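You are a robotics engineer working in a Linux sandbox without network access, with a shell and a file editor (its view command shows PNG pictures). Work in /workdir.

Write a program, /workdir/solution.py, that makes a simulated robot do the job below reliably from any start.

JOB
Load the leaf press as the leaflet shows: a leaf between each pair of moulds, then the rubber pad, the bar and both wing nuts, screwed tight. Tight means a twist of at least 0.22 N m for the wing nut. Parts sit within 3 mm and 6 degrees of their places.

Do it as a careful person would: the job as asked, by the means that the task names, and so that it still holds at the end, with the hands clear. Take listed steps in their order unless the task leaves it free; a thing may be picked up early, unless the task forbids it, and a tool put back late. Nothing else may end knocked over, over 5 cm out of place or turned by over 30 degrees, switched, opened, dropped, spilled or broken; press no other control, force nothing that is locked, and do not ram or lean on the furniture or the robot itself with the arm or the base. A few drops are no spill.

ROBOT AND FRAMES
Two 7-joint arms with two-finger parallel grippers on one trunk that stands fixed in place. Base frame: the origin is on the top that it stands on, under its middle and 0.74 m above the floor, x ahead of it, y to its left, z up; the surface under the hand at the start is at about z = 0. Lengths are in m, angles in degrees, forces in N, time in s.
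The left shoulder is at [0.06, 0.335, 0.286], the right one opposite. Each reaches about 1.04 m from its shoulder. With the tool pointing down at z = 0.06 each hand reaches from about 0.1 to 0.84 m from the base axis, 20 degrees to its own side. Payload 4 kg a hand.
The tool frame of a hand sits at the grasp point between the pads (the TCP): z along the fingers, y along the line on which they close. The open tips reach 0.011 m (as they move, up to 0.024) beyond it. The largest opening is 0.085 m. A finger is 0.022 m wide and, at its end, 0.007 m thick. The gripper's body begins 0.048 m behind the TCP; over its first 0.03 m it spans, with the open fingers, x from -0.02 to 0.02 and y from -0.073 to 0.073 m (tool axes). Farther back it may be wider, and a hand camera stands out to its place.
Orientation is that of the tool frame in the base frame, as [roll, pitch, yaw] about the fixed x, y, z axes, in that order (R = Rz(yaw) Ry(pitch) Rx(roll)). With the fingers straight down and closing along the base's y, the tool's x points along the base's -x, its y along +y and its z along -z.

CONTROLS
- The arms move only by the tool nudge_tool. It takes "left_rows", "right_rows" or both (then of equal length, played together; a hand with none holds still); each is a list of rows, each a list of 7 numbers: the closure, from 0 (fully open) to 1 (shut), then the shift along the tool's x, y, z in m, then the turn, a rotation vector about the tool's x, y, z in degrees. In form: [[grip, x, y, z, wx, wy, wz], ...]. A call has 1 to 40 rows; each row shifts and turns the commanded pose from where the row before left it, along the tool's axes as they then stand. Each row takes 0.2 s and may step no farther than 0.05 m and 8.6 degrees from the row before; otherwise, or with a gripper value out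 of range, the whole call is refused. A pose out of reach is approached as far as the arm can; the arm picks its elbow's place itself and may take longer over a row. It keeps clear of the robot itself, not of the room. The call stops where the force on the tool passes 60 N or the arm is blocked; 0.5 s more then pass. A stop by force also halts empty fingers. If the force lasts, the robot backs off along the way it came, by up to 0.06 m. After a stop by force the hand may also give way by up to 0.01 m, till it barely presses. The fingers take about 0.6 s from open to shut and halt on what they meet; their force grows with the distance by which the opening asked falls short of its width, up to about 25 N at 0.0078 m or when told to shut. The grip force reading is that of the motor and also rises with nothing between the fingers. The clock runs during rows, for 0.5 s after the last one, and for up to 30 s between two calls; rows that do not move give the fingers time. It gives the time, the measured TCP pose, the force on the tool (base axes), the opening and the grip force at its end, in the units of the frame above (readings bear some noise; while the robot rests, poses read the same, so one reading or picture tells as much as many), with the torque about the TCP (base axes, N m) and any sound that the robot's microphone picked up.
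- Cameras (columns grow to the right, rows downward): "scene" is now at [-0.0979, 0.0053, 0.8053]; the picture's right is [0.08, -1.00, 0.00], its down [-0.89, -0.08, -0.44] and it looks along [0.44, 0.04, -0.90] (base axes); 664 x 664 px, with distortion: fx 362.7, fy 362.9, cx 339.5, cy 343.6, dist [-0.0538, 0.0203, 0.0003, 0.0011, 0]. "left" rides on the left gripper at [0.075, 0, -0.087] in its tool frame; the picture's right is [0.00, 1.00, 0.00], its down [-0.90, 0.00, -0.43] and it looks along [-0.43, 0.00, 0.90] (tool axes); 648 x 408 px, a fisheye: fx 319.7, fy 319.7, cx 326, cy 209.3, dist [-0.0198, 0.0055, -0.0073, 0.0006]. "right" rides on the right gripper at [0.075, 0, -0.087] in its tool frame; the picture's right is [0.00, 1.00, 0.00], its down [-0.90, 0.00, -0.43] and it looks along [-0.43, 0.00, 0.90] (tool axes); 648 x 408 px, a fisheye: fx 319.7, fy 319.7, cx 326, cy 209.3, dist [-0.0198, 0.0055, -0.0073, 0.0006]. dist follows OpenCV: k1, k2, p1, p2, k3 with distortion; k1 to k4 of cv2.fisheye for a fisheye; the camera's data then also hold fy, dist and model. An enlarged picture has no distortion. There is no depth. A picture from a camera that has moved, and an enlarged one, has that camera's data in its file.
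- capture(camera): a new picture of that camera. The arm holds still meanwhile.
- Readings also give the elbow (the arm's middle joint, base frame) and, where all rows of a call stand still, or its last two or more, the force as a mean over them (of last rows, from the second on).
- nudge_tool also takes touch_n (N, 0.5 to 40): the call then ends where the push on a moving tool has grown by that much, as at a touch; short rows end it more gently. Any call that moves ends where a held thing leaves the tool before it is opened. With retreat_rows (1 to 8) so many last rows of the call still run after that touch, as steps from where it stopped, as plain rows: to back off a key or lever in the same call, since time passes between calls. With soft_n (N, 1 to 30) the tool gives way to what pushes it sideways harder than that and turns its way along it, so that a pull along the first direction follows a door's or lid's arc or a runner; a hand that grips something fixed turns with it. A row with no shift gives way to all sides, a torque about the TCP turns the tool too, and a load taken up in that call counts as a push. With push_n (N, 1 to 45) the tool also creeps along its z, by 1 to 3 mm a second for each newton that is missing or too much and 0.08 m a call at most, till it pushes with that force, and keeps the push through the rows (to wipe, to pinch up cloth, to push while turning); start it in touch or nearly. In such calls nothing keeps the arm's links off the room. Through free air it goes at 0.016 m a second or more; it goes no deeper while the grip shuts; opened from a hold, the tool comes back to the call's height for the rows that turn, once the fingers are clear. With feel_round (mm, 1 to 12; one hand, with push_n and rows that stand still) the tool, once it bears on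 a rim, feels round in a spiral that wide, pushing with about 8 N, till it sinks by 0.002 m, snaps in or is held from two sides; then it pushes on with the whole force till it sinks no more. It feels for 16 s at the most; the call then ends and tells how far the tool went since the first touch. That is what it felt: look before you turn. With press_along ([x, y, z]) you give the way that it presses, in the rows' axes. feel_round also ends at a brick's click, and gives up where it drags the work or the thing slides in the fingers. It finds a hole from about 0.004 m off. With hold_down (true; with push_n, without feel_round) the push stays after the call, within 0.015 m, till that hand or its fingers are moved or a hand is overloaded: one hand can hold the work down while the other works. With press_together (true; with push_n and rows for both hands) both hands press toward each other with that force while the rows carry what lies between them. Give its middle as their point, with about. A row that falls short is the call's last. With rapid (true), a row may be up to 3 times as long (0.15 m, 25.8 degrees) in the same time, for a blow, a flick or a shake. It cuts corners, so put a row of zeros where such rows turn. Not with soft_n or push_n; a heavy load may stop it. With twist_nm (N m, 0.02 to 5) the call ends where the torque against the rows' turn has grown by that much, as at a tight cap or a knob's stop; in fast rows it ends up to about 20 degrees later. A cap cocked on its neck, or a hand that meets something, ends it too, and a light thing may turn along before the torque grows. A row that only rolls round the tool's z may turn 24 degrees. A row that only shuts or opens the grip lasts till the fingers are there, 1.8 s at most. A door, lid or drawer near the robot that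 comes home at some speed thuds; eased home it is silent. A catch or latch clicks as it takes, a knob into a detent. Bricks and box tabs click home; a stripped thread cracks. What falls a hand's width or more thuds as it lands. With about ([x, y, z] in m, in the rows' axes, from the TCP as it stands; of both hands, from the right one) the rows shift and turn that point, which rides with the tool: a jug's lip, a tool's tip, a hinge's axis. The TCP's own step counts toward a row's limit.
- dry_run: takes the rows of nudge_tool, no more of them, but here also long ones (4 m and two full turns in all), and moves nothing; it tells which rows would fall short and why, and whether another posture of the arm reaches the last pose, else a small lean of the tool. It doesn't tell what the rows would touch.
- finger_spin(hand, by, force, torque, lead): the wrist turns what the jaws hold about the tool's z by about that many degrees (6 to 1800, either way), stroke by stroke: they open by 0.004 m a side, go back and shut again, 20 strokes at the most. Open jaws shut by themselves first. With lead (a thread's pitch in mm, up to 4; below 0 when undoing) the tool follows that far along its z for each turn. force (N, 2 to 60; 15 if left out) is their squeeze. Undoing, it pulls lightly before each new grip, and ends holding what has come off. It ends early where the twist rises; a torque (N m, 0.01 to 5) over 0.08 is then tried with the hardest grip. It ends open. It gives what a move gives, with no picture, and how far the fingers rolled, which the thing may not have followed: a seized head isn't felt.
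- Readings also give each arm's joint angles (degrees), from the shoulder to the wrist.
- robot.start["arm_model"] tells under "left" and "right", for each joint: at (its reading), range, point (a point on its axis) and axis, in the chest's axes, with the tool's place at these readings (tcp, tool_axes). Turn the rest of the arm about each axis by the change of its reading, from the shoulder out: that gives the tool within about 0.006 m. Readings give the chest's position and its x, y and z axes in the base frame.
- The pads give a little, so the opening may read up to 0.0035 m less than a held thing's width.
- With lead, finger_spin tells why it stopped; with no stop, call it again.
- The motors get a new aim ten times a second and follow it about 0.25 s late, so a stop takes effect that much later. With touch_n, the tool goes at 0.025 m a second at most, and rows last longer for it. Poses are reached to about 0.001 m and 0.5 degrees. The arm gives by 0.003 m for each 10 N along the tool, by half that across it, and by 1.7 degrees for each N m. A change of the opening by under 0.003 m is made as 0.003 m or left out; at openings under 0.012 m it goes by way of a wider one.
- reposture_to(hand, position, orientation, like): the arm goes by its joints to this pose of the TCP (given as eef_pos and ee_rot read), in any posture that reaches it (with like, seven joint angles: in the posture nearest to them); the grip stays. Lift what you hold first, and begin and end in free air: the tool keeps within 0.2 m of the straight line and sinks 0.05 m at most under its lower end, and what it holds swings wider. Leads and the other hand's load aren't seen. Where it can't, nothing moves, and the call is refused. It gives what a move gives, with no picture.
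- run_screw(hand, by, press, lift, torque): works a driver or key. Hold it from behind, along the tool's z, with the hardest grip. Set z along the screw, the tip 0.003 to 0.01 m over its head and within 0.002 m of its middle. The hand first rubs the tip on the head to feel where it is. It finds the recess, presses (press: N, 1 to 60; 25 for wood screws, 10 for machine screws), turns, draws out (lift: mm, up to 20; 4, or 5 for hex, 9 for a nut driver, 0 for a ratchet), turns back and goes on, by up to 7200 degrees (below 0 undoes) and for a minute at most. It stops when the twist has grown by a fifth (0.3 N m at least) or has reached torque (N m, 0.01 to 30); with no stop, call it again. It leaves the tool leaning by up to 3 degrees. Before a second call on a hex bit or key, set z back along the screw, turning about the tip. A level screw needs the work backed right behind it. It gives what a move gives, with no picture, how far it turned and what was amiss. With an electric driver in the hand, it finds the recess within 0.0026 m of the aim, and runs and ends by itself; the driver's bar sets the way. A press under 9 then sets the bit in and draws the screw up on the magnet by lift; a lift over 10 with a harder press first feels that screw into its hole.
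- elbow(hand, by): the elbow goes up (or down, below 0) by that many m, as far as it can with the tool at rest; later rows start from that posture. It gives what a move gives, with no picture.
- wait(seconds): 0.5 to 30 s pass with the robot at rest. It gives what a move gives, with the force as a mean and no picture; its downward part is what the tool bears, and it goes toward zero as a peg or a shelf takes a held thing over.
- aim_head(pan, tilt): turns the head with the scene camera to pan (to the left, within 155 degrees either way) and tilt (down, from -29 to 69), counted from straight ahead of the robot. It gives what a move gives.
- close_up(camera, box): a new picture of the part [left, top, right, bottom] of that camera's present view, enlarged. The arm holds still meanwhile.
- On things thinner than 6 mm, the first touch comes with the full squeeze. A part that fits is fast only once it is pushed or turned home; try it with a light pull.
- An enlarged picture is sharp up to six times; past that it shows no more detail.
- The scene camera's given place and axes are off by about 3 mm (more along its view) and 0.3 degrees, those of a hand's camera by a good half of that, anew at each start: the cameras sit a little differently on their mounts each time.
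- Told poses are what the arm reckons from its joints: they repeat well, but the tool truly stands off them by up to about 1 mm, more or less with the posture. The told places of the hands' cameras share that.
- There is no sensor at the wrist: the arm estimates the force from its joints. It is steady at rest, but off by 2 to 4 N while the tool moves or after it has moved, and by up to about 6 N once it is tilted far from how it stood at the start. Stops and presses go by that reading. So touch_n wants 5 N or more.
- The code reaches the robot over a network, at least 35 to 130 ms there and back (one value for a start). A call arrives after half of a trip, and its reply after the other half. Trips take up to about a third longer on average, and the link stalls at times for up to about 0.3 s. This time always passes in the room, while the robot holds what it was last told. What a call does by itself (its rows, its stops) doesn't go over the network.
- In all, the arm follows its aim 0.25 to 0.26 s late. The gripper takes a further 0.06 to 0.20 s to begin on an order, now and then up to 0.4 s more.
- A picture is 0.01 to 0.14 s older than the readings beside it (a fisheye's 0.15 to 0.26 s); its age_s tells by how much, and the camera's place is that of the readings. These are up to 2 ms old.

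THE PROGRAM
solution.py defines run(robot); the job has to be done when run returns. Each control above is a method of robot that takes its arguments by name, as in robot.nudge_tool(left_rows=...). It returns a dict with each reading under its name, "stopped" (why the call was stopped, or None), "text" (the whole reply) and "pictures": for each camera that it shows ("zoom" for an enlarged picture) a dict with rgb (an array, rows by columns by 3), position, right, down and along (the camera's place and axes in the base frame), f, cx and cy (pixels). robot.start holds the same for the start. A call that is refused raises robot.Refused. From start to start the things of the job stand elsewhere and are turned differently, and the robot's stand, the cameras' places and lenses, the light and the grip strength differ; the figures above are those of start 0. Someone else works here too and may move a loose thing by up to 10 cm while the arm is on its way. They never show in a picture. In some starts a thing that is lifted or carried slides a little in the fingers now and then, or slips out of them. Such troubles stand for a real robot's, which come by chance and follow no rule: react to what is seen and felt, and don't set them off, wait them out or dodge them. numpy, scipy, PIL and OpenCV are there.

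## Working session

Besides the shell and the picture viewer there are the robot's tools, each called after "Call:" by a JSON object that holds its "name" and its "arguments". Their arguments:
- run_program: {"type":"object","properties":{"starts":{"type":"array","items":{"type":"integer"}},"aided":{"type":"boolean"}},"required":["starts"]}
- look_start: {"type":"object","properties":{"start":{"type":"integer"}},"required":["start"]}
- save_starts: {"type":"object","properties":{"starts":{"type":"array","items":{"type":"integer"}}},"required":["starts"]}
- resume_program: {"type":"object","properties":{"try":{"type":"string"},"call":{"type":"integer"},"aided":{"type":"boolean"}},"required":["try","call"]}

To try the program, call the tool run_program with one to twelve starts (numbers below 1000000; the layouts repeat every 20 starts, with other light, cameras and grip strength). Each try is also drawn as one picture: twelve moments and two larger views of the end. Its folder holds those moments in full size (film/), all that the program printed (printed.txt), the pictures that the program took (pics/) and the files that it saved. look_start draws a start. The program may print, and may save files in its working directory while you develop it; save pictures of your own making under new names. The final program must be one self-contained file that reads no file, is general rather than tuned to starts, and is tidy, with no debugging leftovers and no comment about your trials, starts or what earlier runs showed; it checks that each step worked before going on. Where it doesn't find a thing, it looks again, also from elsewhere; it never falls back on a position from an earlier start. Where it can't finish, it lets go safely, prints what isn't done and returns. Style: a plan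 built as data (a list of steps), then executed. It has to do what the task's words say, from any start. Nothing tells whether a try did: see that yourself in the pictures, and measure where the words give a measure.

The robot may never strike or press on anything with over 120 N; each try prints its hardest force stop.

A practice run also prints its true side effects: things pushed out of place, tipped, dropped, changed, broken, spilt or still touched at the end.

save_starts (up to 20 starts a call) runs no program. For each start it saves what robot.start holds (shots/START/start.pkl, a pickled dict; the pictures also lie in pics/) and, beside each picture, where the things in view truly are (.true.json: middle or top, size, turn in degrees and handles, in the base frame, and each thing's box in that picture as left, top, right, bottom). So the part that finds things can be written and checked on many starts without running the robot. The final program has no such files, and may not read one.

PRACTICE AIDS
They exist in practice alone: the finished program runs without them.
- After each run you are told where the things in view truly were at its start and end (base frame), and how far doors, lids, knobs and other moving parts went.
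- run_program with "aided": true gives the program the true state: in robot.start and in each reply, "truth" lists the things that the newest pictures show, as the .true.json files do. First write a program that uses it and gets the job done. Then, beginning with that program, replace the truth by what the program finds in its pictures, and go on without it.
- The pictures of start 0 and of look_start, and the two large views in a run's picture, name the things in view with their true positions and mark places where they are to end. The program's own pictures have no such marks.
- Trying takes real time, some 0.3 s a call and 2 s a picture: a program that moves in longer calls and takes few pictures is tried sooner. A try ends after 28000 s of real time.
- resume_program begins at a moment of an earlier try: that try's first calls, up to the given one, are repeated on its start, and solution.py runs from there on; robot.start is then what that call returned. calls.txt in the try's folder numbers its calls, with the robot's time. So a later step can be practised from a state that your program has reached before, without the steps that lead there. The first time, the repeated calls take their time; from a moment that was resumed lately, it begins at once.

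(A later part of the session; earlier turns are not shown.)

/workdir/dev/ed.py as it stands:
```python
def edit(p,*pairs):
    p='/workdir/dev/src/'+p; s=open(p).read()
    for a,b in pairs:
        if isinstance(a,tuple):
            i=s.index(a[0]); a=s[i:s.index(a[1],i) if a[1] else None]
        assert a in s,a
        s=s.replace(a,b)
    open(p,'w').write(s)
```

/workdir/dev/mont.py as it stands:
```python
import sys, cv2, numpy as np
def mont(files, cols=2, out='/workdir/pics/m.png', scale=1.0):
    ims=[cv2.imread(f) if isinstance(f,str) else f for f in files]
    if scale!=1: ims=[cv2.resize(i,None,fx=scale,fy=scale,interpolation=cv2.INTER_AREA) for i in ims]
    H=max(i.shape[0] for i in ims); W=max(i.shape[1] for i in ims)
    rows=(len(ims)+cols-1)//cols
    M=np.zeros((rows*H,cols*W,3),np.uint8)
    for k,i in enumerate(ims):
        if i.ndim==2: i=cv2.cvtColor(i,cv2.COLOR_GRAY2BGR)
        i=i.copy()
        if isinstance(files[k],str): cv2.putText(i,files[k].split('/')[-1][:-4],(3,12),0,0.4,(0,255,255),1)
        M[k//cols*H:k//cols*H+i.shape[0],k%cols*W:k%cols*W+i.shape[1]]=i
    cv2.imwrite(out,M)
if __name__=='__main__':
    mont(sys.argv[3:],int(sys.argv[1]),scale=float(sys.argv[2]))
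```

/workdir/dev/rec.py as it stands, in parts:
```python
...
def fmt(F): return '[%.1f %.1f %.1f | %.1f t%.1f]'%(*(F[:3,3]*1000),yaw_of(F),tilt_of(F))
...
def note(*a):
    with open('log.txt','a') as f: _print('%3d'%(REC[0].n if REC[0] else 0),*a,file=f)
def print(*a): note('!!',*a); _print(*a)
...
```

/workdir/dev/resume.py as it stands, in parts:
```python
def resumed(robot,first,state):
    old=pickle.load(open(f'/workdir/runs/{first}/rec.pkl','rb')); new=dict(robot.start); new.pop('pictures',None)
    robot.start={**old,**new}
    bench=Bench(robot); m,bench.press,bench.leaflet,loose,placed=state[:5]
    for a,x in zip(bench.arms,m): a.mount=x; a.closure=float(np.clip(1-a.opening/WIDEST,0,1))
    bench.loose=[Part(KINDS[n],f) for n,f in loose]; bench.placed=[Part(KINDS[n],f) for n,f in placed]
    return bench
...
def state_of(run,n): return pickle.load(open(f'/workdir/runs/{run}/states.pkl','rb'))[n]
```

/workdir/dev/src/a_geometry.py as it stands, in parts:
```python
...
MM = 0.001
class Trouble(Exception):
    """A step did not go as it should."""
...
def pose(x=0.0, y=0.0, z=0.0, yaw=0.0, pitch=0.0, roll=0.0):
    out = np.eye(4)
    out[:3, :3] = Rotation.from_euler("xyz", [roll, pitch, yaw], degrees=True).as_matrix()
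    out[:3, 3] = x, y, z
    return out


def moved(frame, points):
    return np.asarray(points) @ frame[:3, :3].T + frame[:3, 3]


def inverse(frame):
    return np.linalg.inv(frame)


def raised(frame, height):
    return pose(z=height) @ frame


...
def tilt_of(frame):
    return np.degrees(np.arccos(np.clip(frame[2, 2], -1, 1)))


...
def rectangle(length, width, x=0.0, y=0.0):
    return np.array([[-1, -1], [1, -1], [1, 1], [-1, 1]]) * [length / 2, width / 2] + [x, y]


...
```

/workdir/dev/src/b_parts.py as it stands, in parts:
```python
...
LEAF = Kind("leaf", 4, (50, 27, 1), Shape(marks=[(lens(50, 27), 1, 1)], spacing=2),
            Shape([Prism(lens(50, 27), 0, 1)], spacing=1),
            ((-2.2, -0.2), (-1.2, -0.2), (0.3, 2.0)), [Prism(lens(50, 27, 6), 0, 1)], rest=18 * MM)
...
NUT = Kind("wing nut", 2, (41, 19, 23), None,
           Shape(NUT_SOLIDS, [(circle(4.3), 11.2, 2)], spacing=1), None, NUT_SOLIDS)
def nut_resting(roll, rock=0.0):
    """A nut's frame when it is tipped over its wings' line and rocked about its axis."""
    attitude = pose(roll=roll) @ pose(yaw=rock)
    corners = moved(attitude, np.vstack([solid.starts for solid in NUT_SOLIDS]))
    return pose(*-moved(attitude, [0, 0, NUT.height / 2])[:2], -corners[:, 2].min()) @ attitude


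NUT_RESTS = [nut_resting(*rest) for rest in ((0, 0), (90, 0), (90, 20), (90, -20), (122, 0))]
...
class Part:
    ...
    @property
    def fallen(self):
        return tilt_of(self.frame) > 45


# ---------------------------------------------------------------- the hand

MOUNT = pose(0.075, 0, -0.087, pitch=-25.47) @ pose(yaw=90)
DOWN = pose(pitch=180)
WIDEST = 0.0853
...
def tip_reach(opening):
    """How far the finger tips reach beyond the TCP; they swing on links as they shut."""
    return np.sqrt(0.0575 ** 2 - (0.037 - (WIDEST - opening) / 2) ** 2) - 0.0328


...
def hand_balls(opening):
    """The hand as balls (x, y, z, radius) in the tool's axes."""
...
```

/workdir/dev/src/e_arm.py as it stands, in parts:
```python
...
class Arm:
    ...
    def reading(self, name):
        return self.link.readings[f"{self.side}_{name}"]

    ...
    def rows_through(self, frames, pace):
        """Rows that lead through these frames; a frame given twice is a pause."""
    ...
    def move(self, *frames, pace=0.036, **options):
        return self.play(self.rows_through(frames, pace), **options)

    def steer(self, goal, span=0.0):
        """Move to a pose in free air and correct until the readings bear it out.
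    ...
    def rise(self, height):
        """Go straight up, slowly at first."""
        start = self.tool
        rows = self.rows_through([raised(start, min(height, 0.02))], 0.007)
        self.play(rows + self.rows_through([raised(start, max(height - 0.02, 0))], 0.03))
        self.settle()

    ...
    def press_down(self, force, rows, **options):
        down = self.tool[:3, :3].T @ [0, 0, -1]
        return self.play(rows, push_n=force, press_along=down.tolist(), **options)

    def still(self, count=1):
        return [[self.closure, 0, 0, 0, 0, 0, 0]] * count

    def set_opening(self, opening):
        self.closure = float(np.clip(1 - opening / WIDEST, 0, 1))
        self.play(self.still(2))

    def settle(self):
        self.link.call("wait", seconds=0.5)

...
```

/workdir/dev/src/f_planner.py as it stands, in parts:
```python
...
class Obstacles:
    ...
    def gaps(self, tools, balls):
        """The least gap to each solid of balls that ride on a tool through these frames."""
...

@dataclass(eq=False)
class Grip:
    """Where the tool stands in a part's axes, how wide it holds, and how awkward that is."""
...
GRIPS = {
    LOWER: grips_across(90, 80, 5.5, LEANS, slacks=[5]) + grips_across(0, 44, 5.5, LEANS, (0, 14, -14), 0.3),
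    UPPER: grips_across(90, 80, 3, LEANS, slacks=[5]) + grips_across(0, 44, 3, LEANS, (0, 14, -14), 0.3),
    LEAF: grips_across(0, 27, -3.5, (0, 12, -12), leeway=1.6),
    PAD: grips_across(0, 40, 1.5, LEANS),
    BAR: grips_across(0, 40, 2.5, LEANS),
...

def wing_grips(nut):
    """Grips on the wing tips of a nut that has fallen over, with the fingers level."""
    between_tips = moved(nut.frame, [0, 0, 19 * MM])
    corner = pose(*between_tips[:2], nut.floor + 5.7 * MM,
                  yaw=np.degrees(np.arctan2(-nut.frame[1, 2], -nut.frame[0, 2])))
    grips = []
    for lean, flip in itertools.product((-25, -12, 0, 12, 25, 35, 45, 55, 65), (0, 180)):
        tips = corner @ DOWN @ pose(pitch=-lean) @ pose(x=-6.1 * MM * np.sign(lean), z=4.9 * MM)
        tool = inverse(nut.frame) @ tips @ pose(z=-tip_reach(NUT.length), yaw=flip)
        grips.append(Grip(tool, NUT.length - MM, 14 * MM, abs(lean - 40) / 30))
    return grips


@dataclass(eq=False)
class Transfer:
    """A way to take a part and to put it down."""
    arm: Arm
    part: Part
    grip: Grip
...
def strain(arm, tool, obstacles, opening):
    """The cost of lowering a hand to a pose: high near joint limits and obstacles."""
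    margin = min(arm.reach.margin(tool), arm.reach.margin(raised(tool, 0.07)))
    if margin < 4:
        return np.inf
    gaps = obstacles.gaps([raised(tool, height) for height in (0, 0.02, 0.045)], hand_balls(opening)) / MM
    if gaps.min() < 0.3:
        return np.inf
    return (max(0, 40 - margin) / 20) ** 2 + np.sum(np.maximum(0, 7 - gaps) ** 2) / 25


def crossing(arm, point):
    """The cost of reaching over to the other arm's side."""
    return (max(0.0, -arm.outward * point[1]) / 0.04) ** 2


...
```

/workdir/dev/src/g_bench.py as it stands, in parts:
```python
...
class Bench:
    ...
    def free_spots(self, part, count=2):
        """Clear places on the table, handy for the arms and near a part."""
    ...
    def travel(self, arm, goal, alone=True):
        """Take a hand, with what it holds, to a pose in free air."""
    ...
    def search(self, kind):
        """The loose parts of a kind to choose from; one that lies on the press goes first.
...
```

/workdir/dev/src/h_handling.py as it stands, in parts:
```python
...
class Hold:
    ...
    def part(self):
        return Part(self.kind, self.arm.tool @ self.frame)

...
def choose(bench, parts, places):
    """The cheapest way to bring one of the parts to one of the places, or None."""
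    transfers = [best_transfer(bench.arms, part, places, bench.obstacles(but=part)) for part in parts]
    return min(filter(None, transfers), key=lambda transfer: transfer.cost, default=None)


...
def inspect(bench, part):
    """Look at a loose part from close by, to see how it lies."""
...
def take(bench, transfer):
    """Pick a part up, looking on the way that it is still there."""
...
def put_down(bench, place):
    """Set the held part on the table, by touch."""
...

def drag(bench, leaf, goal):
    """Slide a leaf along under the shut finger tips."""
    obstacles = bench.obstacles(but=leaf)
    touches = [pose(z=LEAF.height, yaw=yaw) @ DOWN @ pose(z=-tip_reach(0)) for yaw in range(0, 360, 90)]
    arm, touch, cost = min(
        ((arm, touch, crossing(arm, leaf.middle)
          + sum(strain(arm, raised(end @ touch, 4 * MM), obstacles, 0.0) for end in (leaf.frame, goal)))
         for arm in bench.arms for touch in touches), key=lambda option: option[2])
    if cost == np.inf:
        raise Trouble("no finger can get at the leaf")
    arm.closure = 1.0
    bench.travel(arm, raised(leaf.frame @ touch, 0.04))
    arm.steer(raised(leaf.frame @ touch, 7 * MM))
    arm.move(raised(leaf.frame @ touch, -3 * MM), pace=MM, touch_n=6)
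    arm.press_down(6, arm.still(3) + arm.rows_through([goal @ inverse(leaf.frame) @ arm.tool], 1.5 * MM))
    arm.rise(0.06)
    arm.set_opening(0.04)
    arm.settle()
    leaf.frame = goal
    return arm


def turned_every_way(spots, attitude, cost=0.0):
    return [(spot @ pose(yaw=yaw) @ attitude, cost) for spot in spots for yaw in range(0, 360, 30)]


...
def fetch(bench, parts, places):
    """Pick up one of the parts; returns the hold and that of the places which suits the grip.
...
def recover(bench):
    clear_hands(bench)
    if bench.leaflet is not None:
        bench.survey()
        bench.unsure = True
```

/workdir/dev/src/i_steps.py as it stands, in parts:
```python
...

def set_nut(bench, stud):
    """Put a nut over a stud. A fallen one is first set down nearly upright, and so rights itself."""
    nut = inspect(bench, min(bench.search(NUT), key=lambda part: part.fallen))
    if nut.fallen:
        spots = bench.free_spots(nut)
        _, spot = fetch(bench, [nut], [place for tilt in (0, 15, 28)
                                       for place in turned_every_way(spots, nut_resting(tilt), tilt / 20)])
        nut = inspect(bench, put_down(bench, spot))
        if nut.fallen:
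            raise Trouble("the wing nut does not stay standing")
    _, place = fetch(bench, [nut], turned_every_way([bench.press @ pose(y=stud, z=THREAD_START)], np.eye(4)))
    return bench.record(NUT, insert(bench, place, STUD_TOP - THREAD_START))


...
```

```bash
cd /workdir && python3 - <<'E'
exec(open('dev/ed.py').read())
edit('f_planner.py',
(('def wing_grips',"@dataclass(eq=False)\nclass Transfer"),'''def wing_grips(nut):
    """Grips on the wing tips of a nut that has fallen over, with the finger tips down on the table.

    The fingers follow the line of the wings, or the squeeze would roll the nut over.
    """
    line = pose(*moved(nut.frame, [0, 0, 19 * MM]), np.degrees(np.arctan2(-nut.frame[1, 2], -nut.frame[0, 2])))
    line = line @ pose(roll=0.8 * np.degrees(np.arctan(nut.frame[2, 0] / (nut.frame[:3, 0] @ line[:3, 1]))))
    corners = np.c_[rectangle(22, 54), np.zeros(4)] * MM
    grips = []
    for lean, flip in itertools.product((-25, 0, 25, 35, 45, 55, 65), (0, 180)):
        tips = DOWN @ pose(pitch=-lean) @ pose(x=-np.clip(lean / 3, -11, 11) * MM)
        depth = (moved(line @ tips, corners)[:, 2].min() - nut.floor) / line[2, 2]
        tool = line @ pose(z=-depth) @ tips @ pose(z=-tip_reach(NUT.length), yaw=flip)
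        grips.append(Grip(inverse(nut.frame) @ tool, NUT.length - MM, 9 * MM, abs(lean - 40) / 30))
    return grips


'''),
("    if gaps.min() < 0.3:","    if gaps.min() < -0.2:"))
E
python3 - <<'E'
exec(open('/workdir/dev/dbg.py').read())
for rest in NUT_RESTS[1:]:
    p=Part(NUT,pose(yaw=33)@rest)
    for g in wing_grips(p)[::2]:
        T=p.frame@g.tool; b=moved(T,hand_balls(g.opening)[:,:3]); tip=tip_reach(0.041)
        w=moved(inverse(T),moved(p.frame,np.array([[20.6,0,19.5],[-20.6,0,19.5]])*MM))/MM
        print('%.0f'%tilt_of(rest),'lean %.0f'%tilt_of(T@DOWN),'balls low %.1f'%(b[:,2].min()/MM),'wing x',w[:,0],'y',w[:,1],'behind tip',tip/MM-w[:,2])
E
```

```text
90 lean 25 balls low 2.0 wing x [-4.3 -4.3] y [-20.6  20.6] behind tip [7.47 7.47]
90 lean 0 balls low 1.2 wing x [0.5 0.5] y [-20.6  20.6] behind tip [9.6 9.6]
90 lean 25 balls low 2.0 wing x [5.21 5.21] y [-20.6  20.6] behind tip [7.89 7.89]
90 lean 35 balls low 2.2 wing x [5.9 5.9] y [-20.6  20.6] behind tip [8.15 8.15]
90 lean 45 balls low 2.3 wing x [4.57 4.57] y [-20.6  20.6] behind tip [7.14 7.14]
90 lean 55 balls low 2.3 wing x [3.42 3.42] y [-20.6  20.6] behind tip [5.92 5.92]
90 lean 65 balls low -8.8 wing x [2.51 2.51] y [-20.6  20.6] behind tip [4.51 4.51]
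90 lean 29 balls low 0.6 wing x [-6.8  -8.02] y [-20.55  20.55] behind tip [ 2.1  -0.51]
90 lean 16 balls low -0.1 wing x [0.5 0.5] y [-20.55  20.55] behind tip [3.67 0.8 ]
90 lean 29 balls low 0.6 wing x [7.71 8.93] y [-20.55  20.55] behind tip [ 2.52 -0.09]
90 lean 38 balls low 0.8 wing x [ 9.3  10.95] y [-20.55  20.55] behind tip [3.29 0.94]
90 lean 47 balls low 1.0 wing x [ 8.76 10.79] y [-20.55  20.55] behind tip [2.95 0.92]
90 lean 57 balls low 1.0 wing x [ 8.28 10.63] y [-20.55  20.55] behind tip [2.52 0.87]
90 lean 66 balls low -1.1 wing x [ 7.88 10.49] y [-20.55  20.55] behind tip [2.01 0.79]
90 lean 29 balls low 0.6 wing x [-8.02 -6.8 ] y [-20.55  20.55] behind tip [-0.51  2.1 ]
90 lean 16 balls low -0.1 wing x [0.5 0.5] y [-20.55  20.55] behind tip [0.8  3.67]
90 lean 29 balls low 0.6 wing x [8.93 7.71] y [-20.55  20.55] behind tip [-0.09  2.52]
90 lean 38 balls low 0.8 wing x [10.95  9.3 ] y [-20.55  20.55] behind tip [0.94 3.29]
90 lean 47 balls low 1.0 wing x [10.79  8.76] y [-20.55  20.55] behind tip [0.92 2.95]
90 lean 57 balls low 1.0 wing x [10.63  8.28] y [-20.55  20.55] behind tip [0.87 2.52]
90 lean 66 balls low -1.1 wing x [10.49  7.88] y [-20.55  20.55] behind tip [0.79 2.01]
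122 lean 25 balls low 2.0 wing x [-6.84 -6.84] y [-20.6  20.6] behind tip [2.19 2.19]
122 lean 0 balls low 1.2 wing x [0.42 0.42] y [-20.6  20.6] behind tip [3.74 3.74]
122 lean 25 balls low 2.0 wing x [7.61 7.61] y [-20.6  20.6] behind tip [2.55 2.55]
122 lean 35 balls low 2.2 wing x [9.2 9.2] y [-20.6  20.6] behind tip [3.31 3.31]
122 lean 45 balls low 2.3 wing x [8.65 8.65] y [-20.6  20.6] behind tip [2.95 2.95]
122 lean 55 balls low 2.3 wing x [8.18 8.18] y [-20.6  20.6] behind tip [2.49 2.49]
122 lean 65 balls low -8.8 wing x [7.79 7.79] y [-20.6  20.6] behind tip [1.97 1.97]
```

```bash
cd /workdir && python3 - <<'E'
exec(open('dev/ed.py').read())
edit('f_planner.py',
(('def wing_grips',"@dataclass(eq=False)\nclass Transfer"),'''def beyond_wings(nut, distance):
    """A frame on the table under a fallen nut's axis, this far from its foot, with x toward the foot."""
    heading = np.degrees(np.arctan2(-nut.frame[1, 2], -nut.frame[0, 2]))
    return pose(*moved(nut.frame, [0, 0, distance])[:2], nut.floor, heading)


def wing_grips(nut):
    """Grips on the wing tips of a fallen nut, with the finger tips just clear of the table."""
    grips = []
    for lean, flip in itertools.product((-25, -12, 0, 12, 25, 35, 45, 55), (0, 180)):
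        tips = DOWN @ pose(pitch=-lean) @ pose(x=-np.clip(lean / 3, -11, 11) * MM)
        lowest = moved(tips, np.array([[11, 0, 0], [-11, 0, 0]]) * MM)[:, 2].min()
        tool = beyond_wings(nut, 19 * MM) @ raised(tips, 0.4 * MM - lowest) @ pose(z=-tip_reach(NUT.length), yaw=flip)
        grips.append(Grip(inverse(nut.frame) @ tool, NUT.length - MM, 14 * MM, abs(lean - 40) / 30))
    return grips


'''),
("    if gaps.min() < -0.2:","    if gaps.min() < 0.3:"))
edit('h_handling.py',
(("def drag(","def turned_every_way"),'''def touch_down(bench, part, spots, opening, depth):
    """Set the finger tips down on a part at the first of the spots; they are to reach the others, too."""
    obstacles = bench.obstacles(but=part)
    touches = [pose(yaw=yaw) @ DOWN @ pose(z=-tip_reach(opening)) for yaw in range(0, 360, 180 if opening else 90)]
    arm, touch, cost = min(
        ((arm, touch, crossing(arm, part.middle)
          + sum(strain(arm, raised(spot @ touch, 4 * MM), obstacles, opening) for spot in spots))
         for arm in bench.arms for touch in touches), key=lambda option: option[2])
    if cost == np.inf:
        raise Trouble(f"no finger can get at the {part.kind.name}")
    arm.closure = 1 - opening / WIDEST
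    bench.travel(arm, raised(spots[0] @ touch, 0.04))
    arm.steer(raised(spots[0] @ touch, 7 * MM))
    arm.move(raised(spots[0] @ touch, -depth), pace=MM, touch_n=6)
    return arm


def drag(bench, leaf, goal):
    """Slide a leaf along under the shut finger tips."""
    arm = touch_down(bench, leaf, [raised(end, LEAF.height) for end in (leaf.frame, goal)], 0.0, 4 * MM)
    arm.press_down(6, arm.still(3) + arm.rows_through([goal @ inverse(leaf.frame) @ arm.tool], 1.5 * MM))
    arm.rise(0.06)
    arm.set_opening(0.04)
    arm.settle()
    leaf.frame = goal
    return arm


def tip_onto_wings(bench, nut):
    """Press both wings of a rocked nut down, as a grip on uneven wings would roll it over."""
    spot = beyond_wings(nut, 28 * MM)
    arm = touch_down(bench, nut, [raised(spot, 14 * MM)], 25 * MM, 8.5 * MM)
    note("  tipped", fmt(arm.tool), arm.reading("ft_force"))
    arm.rise(0.04)
    return inspect(bench, nut)


'''))
edit('b_parts.py',
('''    def fallen(self):
        return tilt_of(self.frame) > 45
''','''    def fallen(self):
        return tilt_of(self.frame) > 45

    @property
    def rocked(self):
        return self.fallen and abs(self.frame[2, 0]) > 0.15
'''))
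edit('i_steps.py',
(("def set_nut","    _, place = fetch(bench, [nut], turned"),'''def stand_up(bench, nut):
    """Set a fallen nut down upright, or so nearly that it rights itself."""
    if nut.rocked and tip_onto_wings(bench, nut).rocked:
        raise Trouble("the wing nut does not lie evenly")
    spots = bench.free_spots(nut)
    places = [place for tilt in (0, 15, 28) for place in turned_every_way(spots, nut_resting(tilt), tilt / 20)]
    nut = inspect(bench, put_down(bench, fetch(bench, [nut], places)[1]))
    if nut.fallen:
        raise Trouble("the wing nut does not stay standing")
    return nut


def set_nut(bench, stud):
    nut = inspect(bench, min(bench.search(NUT), key=lambda part: part.fallen))
    if nut.fallen:
        nut = stand_up(bench, nut)
'''))
E
cat > dev/x11.py <<'E'
def lay_down(bench,nut,rest,yaws):
    keep=GRIPS[NUT]; GRIPS[NUT]=[g for g in wing_grips(Part(NUT,NUT_RESTS[1]))]
    for g in GRIPS[NUT]: g.tool=pose(y=0.003)@g.tool
    try: t=choose(bench,[nut],[(pose(x,y,0.0015,yaw)@rest,0) for x,y in ((0.45,-0.36),(0.4,-0.33),(0.5,-0.33)) for yaw in yaws])
    finally: GRIPS[NUT]=keep
    take(bench,t); return inspect(bench,put_down(bench,t.place))
def run(robot):
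    bench=resumed(robot,'021_start34',state_of('021_start34',506))
    bench.loose=[p for p in bench.loose if p.kind is not NUT]+[Part(NUT,pose(0.3933,-0.2985,0.0095,-2.9,0,90))]
    nut=bench.loose[-1]
    for k,(rest,yaws) in enumerate([(None,0),(nut_resting(90,12),(30,60)),(nut_resting(90,-12),(120,150)),(nut_resting(110),(0,30)),(nut_resting(90,-12),(-30,-60)),(nut_resting(110),(120,150)),(nut_resting(90,12),(180,150))]):
        try:
            nut=inspect(bench,nut)
            if not nut.fallen: nut=lay_down(bench,nut,rest,yaws)
            note('LYING',fmt(nut.frame),'rock %.0f'%np.degrees(np.arcsin(nut.frame[2,0])))
            nut=stand_up(bench,nut); note('NOW',fmt(nut.frame))
        except Trouble as e:
            note('TROUBLE',e); recover(bench); bench.unsure=False; nut=bench.search(NUT)[0]
E
dev/build.sh dev/resume.py dev/x11.py dev/rec.py
```

```text
1878 solution.py
```

Call:
{"name": "resume_program", "arguments": {"try": "021_start34", "call": 535}}

```text
start 34: the program ran to its end; ended at 1602 s after 401 calls; force stops 0; side effects: none; picture: runs/023_start34/film.png
truly, at the start (base frame, m): lower mould middle [0.197, 0.241, 0.011], turned -113.0 degrees; leaf blank middle [0.463, 0.419, 0.019], turned -88.0 degrees; upper mould middle [0.244, -0.223, 0.006], turned -79.0 degrees; lower mould middle [0.231, 0.362, 0.011], turned 16.0 degrees; leaf blank middle [0.465, 0.363, 0.019], turned -88.0 degrees; upper mould middle [0.205, -0.313, 0.006], turned 73.0 degrees; lower mould middle [0.31, 0.262, 0.011], turned -108.0 degrees; leaf blank middle [0.467, 0.307, 0.019], turned -88.0 degrees; upper mould middle [0.345, -0.217, 0.006], turned -98.0 degrees; lower mould middle [0.333, 0.347, 0.011], turned 113.0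 degrees; leaf blank middle [0.469, 0.251, 0.019], turned -88.0 degrees; upper mould middle [0.392, -0.307, 0.006], turned -116.0 degrees; rubber pad middle [0.228, 0.026, 0.005], turned -96.0 degrees; press bar middle [0.462, -0.016, 0.008], turned -81.0 degrees; wing nut middle [0.521, -0.223, 0.012], turned -52.0 degrees; wing nut middle [0.508, -0.295, 0.01], turned -73.0 degrees
truly, at the end (base frame, m): lower mould middle [0.338, -0.008, 0.027], turned -90.0 degrees; upper mould middle [0.339, 0.057, 0.036], turned -90.0 degrees; lower mould middle [0.339, -0.075, 0.027], turned 90.0 degrees; upper mould middle [0.339, -0.008, 0.036], turned 90.0 degrees; lower mould middle [0.338, 0.057, 0.027], turned 90.0 degrees; upper mould middle [0.339, -0.075, 0.036], turned -90.0 degrees; lower mould middle [0.338, 0.124, 0.027], turned 90.0 degrees; upper mould middle [0.338, 0.124, 0.036], turned -90.0 degrees; rubber pad middle [0.337, 0.025, 0.047], turned -90.0 degrees; press bar middle [0.338, 0.024, 0.059], turned 90.0 degrees; wing nut middle [0.338, 0.172, 0.08], turned -97.0 degrees; wing nut middle [0.39, -0.336, 0.012], turned 0.0 degrees; leaf rest middle [0.466, 0.335, 0.009], turned -88.0 degrees; leaflet middle [0.642, 0.126, 0.133], turned -88.0 degrees; green stock box middle [0.648, 0.474, 0.029], turned -88.0 degrees
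```

```bash
cd /workdir && grep -v "speck\|rack\|sighted" runs/023_start34/log.txt | cut -c1-150
```

```text
  5 LYING [393.3 -298.6 9.6 | -2.9 t90.0] rock -20
  9   tipped [391.6 -326.6 32.4 | -92.8 t179.9] [1.9, 0.3, 0.4]
 14   right grip 40 lean 45 cost 4.0 [389.0 -301.9 14.1 | -1.8 t122.0]
 32   put down [-0.13 -0.25 -1.4 ]
 38 NOW [392.4 -302.5 0.0 | 31.3 t0.0]
 41   right grip 40 lean 35 cost 4.9 [392.3 -302.5 0.0 | 31.3 t0.0]
 55   put down [ 0.71 -0.07 -1.37]
 62 LYING [494.7 -321.6 9.6 | 28.7 t90.0] rock 20
 66   tipped [508.7 -346.1 31.7 | -61.2 t180.0] [0.5, -0.4, 1.5]
 71   right grip 40 lean 45 cost 2.9 [499.1 -323.2 14.1 | 29.0 t122.0]
 87   put down [ 0.14 -0.36  0.66]
 93 NOW [390.9 -337.3 0.0 | -176.7 t0.0]
 96   right grip 40 lean 45 cost 3.9 [390.9 -337.3 0.0 | -176.8 t0.0]
113   put down [ 0.   -0.09 -0.81]
119 LYING [443.7 -369.2 9.6 | 150.4 t90.0] rock -20
128   tipped [457.8 -344.5 31.9 | 60.1 t179.9] [-1.9, 1.1, -0.2]
133   right grip 40 lean 45 cost 3.3 [448.7 -366.2 14.1 | 149.9 t122.0]
157   put down [-0.44 -0.59  1.1 ]
164 NOW [390.2 -353.6 0.0 | -0.1 t0.0]
167   right grip 40 lean 45 cost 1.9 [389.9 -353.5 0.0 | -0.2 t0.0]
187   put down [-0.04 -0.25 -2.43]
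193 LYING [500.0 -323.2 14.1 | 0.7 t122.0] rock 0
193   right grip 40 lean 45 cost 2.8 [500.0 -323.2 14.1 | 0.7 t122.0]
213   put down [0.55 0.49 0.56]
219 NOW [390.6 -336.3 0.0 | -0.2 t0.0]
222   right grip 40 lean 45 cost 1.8 [390.5 -336.4 0.0 | -0.2 t0.0]
241   put down [ 0.49  0.4  -0.92]
247 LYING [510.3 -324.7 9.6 | -58.9 t90.0] rock -20
252   tipped [486.0 -339.2 34.4 | 30.9 t179.6] [-0.3, 2.6, 1.5]
257   right grip 40 lean 45 cost 3.9 [504.1 -324.7 14.1 | -58.7 t122.0]
277   put down [-0.17  0.28  0.53]
283 NOW [390.0 -337.1 0.0 | 176.7 t0.0]
286   right grip 40 lean 45 cost 2.7 [389.8 -337.0 0.0 | 176.7 t0.0]
303   put down [-0.15 -0.25 -2.96]
309 LYING [396.4 -335.7 14.1 | 151.2 t122.0] rock 0
309   right grip 40 lean 45 cost 4.0 [396.4 -335.7 14.1 | 151.2 t122.0]
327   put down [0.28 0.29 0.54]
333 NOW [390.7 -336.6 0.0 | -0.7 t0.0]
336   right grip 40 lean 45 cost 1.8 [390.7 -336.3 0.0 | -0.6 t0.0]
351   put down [ 0.62  0.   -2.78]
357 LYING [502.8 -341.2 9.6 | 179.3 t90.0] rock 20
366   tipped [502.5 -313.1 32.0 | 89.3 t179.8] [1.6, -0.9, 1.6]
371   right grip 40 lean 45 cost 2.8 [499.5 -336.2 14.1 | 179.6 t122.0]
395   put down [0.4  0.44 1.02]
401 NOW [389.8 -336.0 0.0 | 0.4 t0.0]
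```

```bash
cd /workdir && wc -l dev/src/* && cat dev/build.sh
```

```text
  163 dev/src/a_geometry.py
  184 dev/src/b_parts.py
  201 dev/src/c_vision.py
  123 dev/src/d_find.py
  205 dev/src/e_arm.py
  149 dev/src/f_planner.py
  208 dev/src/g_bench.py
  237 dev/src/h_handling.py
  259 dev/src/i_steps.py
   62 dev/src/j_plan.py
 1791 total
#!/bin/bash
# usage: dev/build.sh [extra.py ...]   (no extras: final build, with the debug lines stripped)
cd /workdir
python3 - "$@" <<'P'
import glob,sys,re
parts=[open(f).read().strip('\n') for f in sorted(glob.glob('dev/src/*.py'))+sys.argv[1:]]
text='\n\n\n'.join(parts)+'\n'
if len(sys.argv)==1:
    text=''.join(l for l in text.splitlines(True) if not (l.strip().startswith('note(') or l.rstrip().endswith('#dbg')))
open('solution.py','w').write(text)
P
python3 -m py_compile solution.py && wc -l solution.py
```

```bash
cd /workdir && cat dev/src/g_bench.py dev/src/j_plan.py
```

```text
# ---------------------------------------------------------------- knowing the bench

NEAREST = 0.14  # closer to the robot than this, the cameras see mostly the robot itself


class Bench:
    """The robot at its bench: what lies where, and how to move and look round it."""

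    def __init__(self, robot):
        self.link = Link(robot)
        self.arms = [Arm(self.link, side) for side in ("left", "right")]
        self.press = self.leaflet = self.hold = None
        self.loose, self.placed, self.misses = [], [], []
        self.unsure = False

    def parts(self, kind):
        return [part for part in self.loose if part.kind is kind]

    def missing(self, kind):
        return kind.count - sum(part.kind is kind for part in self.placed)

    def record(self, kind, frame):
        self.placed.append(Part(kind, frame))
        return self.placed[-1]

    def placed_at(self, kind, frame):
        return min((part for part in self.placed if part.kind is kind),
                   key=lambda part: gap_between(part.frame, frame))

    def things(self, but=None):
        """All solids that stand on the table."""
        fixed = [(self.press, solid) for solid in PRESS_SOLIDS + ROOM_SOLIDS] + [(self.leaflet, LEAFLET_SOLID)]
        return fixed + [solid for part in self.loose + self.placed if part is not but for solid in part.solids]

    def obstacles(self, but=None):
        return Obstacles(self.things(but) + [(np.eye(4), solid) for solid in (TABLE_TOP, *ROBOT_SOLIDS)])

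    def free_spots(self, part, count=2):
        """Clear places on the table, handy for the arms and near a part."""
        others, balls = Obstacles(self.things(but=part)), np.array([[0, 0, 0.003, part.kind.length / 2]])
        spots = [pose(x, side * y) for x in np.arange(0.3, 0.52, 0.03) for y in np.arange(0.18, 0.48, 0.03)
                 for side in (1, -1)]
        spots.sort(key=lambda spot: gap_between(spot, part.frame) + 2 * abs(spot[0, 3] - 0.38)
                   + 5 * max(0.0, 0.06 - others.gaps([spot], balls).min()))
        return spots[:count]

    def other(self, arm):
        return self.arms[arm is self.arms[0]]

    # Moving

    def travel(self, arm, goal, alone=True):
        """Take a hand, with what it holds, to a pose in free air."""
        if alone:
            self.park(self.other(arm))
        if not self.follow_route(arm, goal) or arm.contorted:
            note("  unwinding", arm.reading("joint angles"))
            arm.unwind()
            if not self.follow_route(arm, goal):
                raise Trouble(f"the {arm.side} hand fell short")

    def follow_route(self, arm, goal):
        """Tells whether the hand got to its goal."""
        balls = hand_balls(round(max(arm.opening, WIDEST * (1 - arm.closure)), 3))
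        if self.hold and self.hold.arm is arm:
            balls = np.vstack([balls, part_balls(self.hold.kind, self.hold.frame)])
        if arm.move(*route(arm.reach, arm.tool, goal, self.obstacles(), balls)):
            note("  stopped:", self.link.readings["stopped"])
            raise Trouble(f"the {arm.side} hand was stopped on its way")
        arm.settle()
        return np.linalg.norm(arm.tool[:3, 3] - goal[:3, 3]) < 0.01

    def park(self, arm):
        if np.linalg.norm(arm.tool[:3, 3] - arm.parking[:3, 3]) > 0.02:
            self.travel(arm, arm.parking, alone=False)
            if abs(arm.reading("joint angles")[2]) > 10:
                arm.reposture(arm.parking)
        if arm.closure:
            arm.set_opening(WIDEST)
            arm.settle()

    # Looking

    def look_at(self, point, distance, radius=None):
        """A view of a point from the hand that gets there most easily."""
        obstacles = self.obstacles()
        options = [(arm, arm.viewpoint(point, distance, yaw, lean))
                   for arm in self.arms for lean in (10, -10) for yaw in range(0, 360, 30)]
        costs = [crossing(arm, point) + strain(arm, tool, obstacles, WIDEST) for arm, tool in options]
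        if min(costs) == np.inf:
            raise Trouble("no hand can get there to look")
        arm, tool = options[np.argmin(costs)]
        arm.closure = 0.0
        self.travel(arm, tool)
        return arm.look(point, radius) if radius else arm.look()

    def get_ready(self):
        """Calibrate the hands' cameras, measure the press and find the parts."""
        for arm in self.arms:
            arm.reposture(arm.parking)
            if not arm.calibrate():
                arm.reposture(arm.parking @ pose(yaw=40))
                if not arm.calibrate():
                    raise Trouble(f"the {arm.side} camera does not make out the fingers")
        for pan, tilt in ((0, 62), (25, 55), (-25, 55)):
            self.link.call("aim_head", pan=pan, tilt=tilt)
            scene = View(self.link.picture("scene"))
            self.press = find_press(scene)
            self.leaflet = None if self.press is None else find_leaflet(scene, self.press)
            if self.leaflet is not None:
                break
        else:
            raise Trouble("the press and its leaflet are not to be seen")
        arm, views = self.arms[0], []
        for y in (0.095, -0.095):
            point = moved(self.press, [0, y, PLATE_TOP])
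            self.travel(arm, arm.viewpoint(point, 0.21, 180 - 40 * np.sign(y)))
            views.append(arm.look(point, 0.085))
        for reach in (12 * MM, 6 * MM):
            self.press, _ = fit(PRESS_SHAPE, self.press, views, FLAT, reach, stiffness=0.001)
        self.press, support = best_fit(PRESS_SHAPE, around(self.press, 1.5 * MM, 4 * MM), views, FLAT)
        note("  press", fmt(self.press), "%.2f" % support)
        if support < 0.5:
            raise Trouble("the press could not be measured")
        self.survey()

    def survey(self):
        """Find all loose parts anew, with the arms out of the way."""
        for arm in self.arms:
            self.park(arm)
        scene = View(self.link.picture("scene"))
        leaflet = find_leaflet(scene, self.press)
        self.leaflet = self.leaflet if leaflet is None else leaflet
        screen = scene.hidden_by = [(self.leaflet, LEAFLET_SOLID)]

        def enlarge(point, radius):
            box = box_round(scene.picture, scene.project(point), radius / np.linalg.norm(point - scene.eye))
            return View(self.link.picture("scene", box), hidden_by=screen)

        sides = [(arm, self.press @ pose(y=arm.outward * 0.28)) for arm in self.arms]
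        zooms = [(enlarge(zone[:3, 3], 0.35), zone) for _, zone in sides]
        looks = [(arm.look(hidden_by=screen), zone) for arm, zone in sides]
        self.loose = []
        for kind in (LOWER, UPPER, LEAF, RACK, PAD, BAR):
            self.gather(kind, [(scene, self.press)] if kind in (PAD, BAR) else zooms + looks)
        self.gather_nuts(zooms, enlarge)
        for kind in (LOWER, UPPER, LEAF, RACK, PAD, BAR, NUT): note("  " + kind.name, *[fmt(p.frame) for p in self.parts(kind)]) if self.missing(kind) else 0  #dbg

    def keep(self, kind, hits):
        """Add the likeliest of these (score, frame) to the loose parts, as far as any are missing."""
        known = [part for part in self.placed + self.loose if part.kind is kind]
        hits = [(score - 0.15 * sum(miss.kind is kind and gap_between(miss.frame, frame) < 0.02
                                    for miss in self.misses), frame)
                for score, frame in hits if all(gap_between(part.frame, frame) > 0.03 for part in known)]
        self.loose += [Part(kind, frame) for score, frame in distinct(kind, hits)[:kind.count - len(known)]
                       if score > 0.4]

    def gather(self, kind, sightings):
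        if self.missing(kind):
            self.keep(kind, [hit for view, zone in sightings for hit in find_parts(kind, view, zone, (0.3, 0.34))])

    def gather_nuts(self, sightings, enlarge):
        known = self.things() + [(arm.tool, solid) for arm in self.arms for solid in hand_solids(arm.opening)]
        found = [(score, place) for view, zone in sightings for score, place in specks(view, zone, (0.3, 0.34), known)
                 if place[0] > NEAREST]
        for _, place in sorted(found, key=lambda speck: -speck[0])[:8]:
            if len(self.parts(NUT)) < self.missing(NUT):
                frame, support = find_nut(enlarge(place, 0.06), place)
                note("  speck", place / MM, fmt(frame), "%.2f" % support)
                self.keep(NUT, [(support, frame)] if support > 0.62 else [])

    def comb_press(self, kind):
        """Look over the press for a part that has fallen on it or has not gone into its place."""
        floors = np.unique([PLATE_TOP / 2, PLATE_TOP, PLATE_TOP + 7 * MM]
                           + [round(part.frame[2, 3] + part.kind.height, 2) for part in self.placed])
        for zone in (self.press @ pose(y=y) for y in (0.1, -0.1)):
            view = self.look_at(raised(zone, floors.mean())[:3, 3], 0.24, 0.14)
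            for support, frame in find_strays(kind, view, zone, floors):
                stray = Part(kind, frame, astray=True)
                known = [part for part in self.placed + self.loose if part.kind is kind
                         and (part.astray or part in self.placed)]
                note("  comb", fmt(frame), "%.2f" % support)
                if stray.middle[2] > kind.height / 2 + 4 * MM and all(
                        np.linalg.norm(stray.middle - part.middle) > 8 * MM for part in known):
                    self.loose = [stray] + [part for part in self.loose if gap_between(part.frame, frame) > 0.04]

    def search(self, kind):
        """The loose parts of a kind to choose from; one that lies on the press goes first.

        If none is known, the hands look round the table for one.
        """
        if self.unsure and kind.length < 0.1:
            self.comb_press(kind)
        self.unsure = False
        lookouts = [pose(x, side * y) for y in (0.2, 0.42, 0.0) for x in (0.22, 0.44) for side in (1, -1)][:-1]
        for zone in lookouts:
            if self.parts(kind):
                break
            with suppress(Trouble):
                view = self.look_at(zone[:3, 3], 0.34)
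                view.hidden_by.append((self.leaflet, LEAFLET_SOLID))
                if kind is NUT:
                    self.gather_nuts([(view, zone)], lambda point, radius: self.look_at(point, 0.2, radius))
                else:
                    self.gather(kind, [(view, zone)])
        if not self.parts(kind):
            raise Trouble(f"no {kind.name} is to be found")
        return [part for part in self.parts(kind) if part.astray] or self.parts(kind)
# ---------------------------------------------------------------- the plan

@dataclass(frozen=True)
class Step:
    """Its action returns the part that it has put in place, if any."""
    name: str
    action: object
    arguments: tuple = ()


SEATS = list(enumerate(SEAT_Y, 1))
STUD_SIDES = list(zip(("left", "right"), STUD_Y))
PLAN = [
    Step("look over the bench", Bench.get_ready),
    *[Step(f"seat lower mould {n}", seat_lower_mould, (y,)) for n, y in SEATS],
    *[Step(f"lay leaf {n}", lay_leaf, (y,)) for n, y in SEATS],
    *[Step(f"put on upper mould {n}", cap_with_upper_mould, (y,)) for n, y in SEATS],
    Step("put on the rubber pad", thread_strip, (PAD, PAD_SEAT)),
    Step("put on the bar", thread_strip, (BAR, BAR_SEAT)),
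    *[Step(f"{verb} the {side} wing nut", action, (y,)) for side, y in STUD_SIDES
      for verb, action in (("put on", set_nut), ("run down", run_nut_down))],
    *[Step(f"tighten the {side} wing nut", tighten_nut, (y,)) for side, y in STUD_SIDES],
    Step("make sure that the left wing nut is still tight", tighten_nut, STUD_Y[:1]),
]
ATTEMPTS = 4


def pending(bench, results):
    """The steps that are not done, or whose part has since left its place."""
    return [step for step in PLAN if step not in results or results[step] not in (None, *bench.placed)]


def execute(bench, results, failures):
    """Work through the plan, taking stock anew after any trouble."""
    attempts, troubled = Counter(), False
    while steps := pending(bench, results):
        step = steps[0]
        if attempts[step] == ATTEMPTS:
            break
        try:
            if troubled:
                recover(bench)
            else:
                note(step.name)
                results[step] = step.action(bench, *step.arguments)
                save(bench)  #dbg
            troubled = False
        except failures as trouble:
            print(f"{step.name}: {trouble}")
            attempts[step] += 1
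            troubled = True


def run(robot):
    bench, results, failures = Bench(robot), {}, (Trouble, robot.Refused)
    execute(bench, results, failures)
    try:
        clear_hands(bench)
    except failures as trouble:
        print(f"clearing the hands: {trouble}")
    undone = [step.name for step in pending(bench, results)]
    print("Not done: " + "; ".join(undone) if undone else "The press is loaded and both wing nuts are tight.")
```

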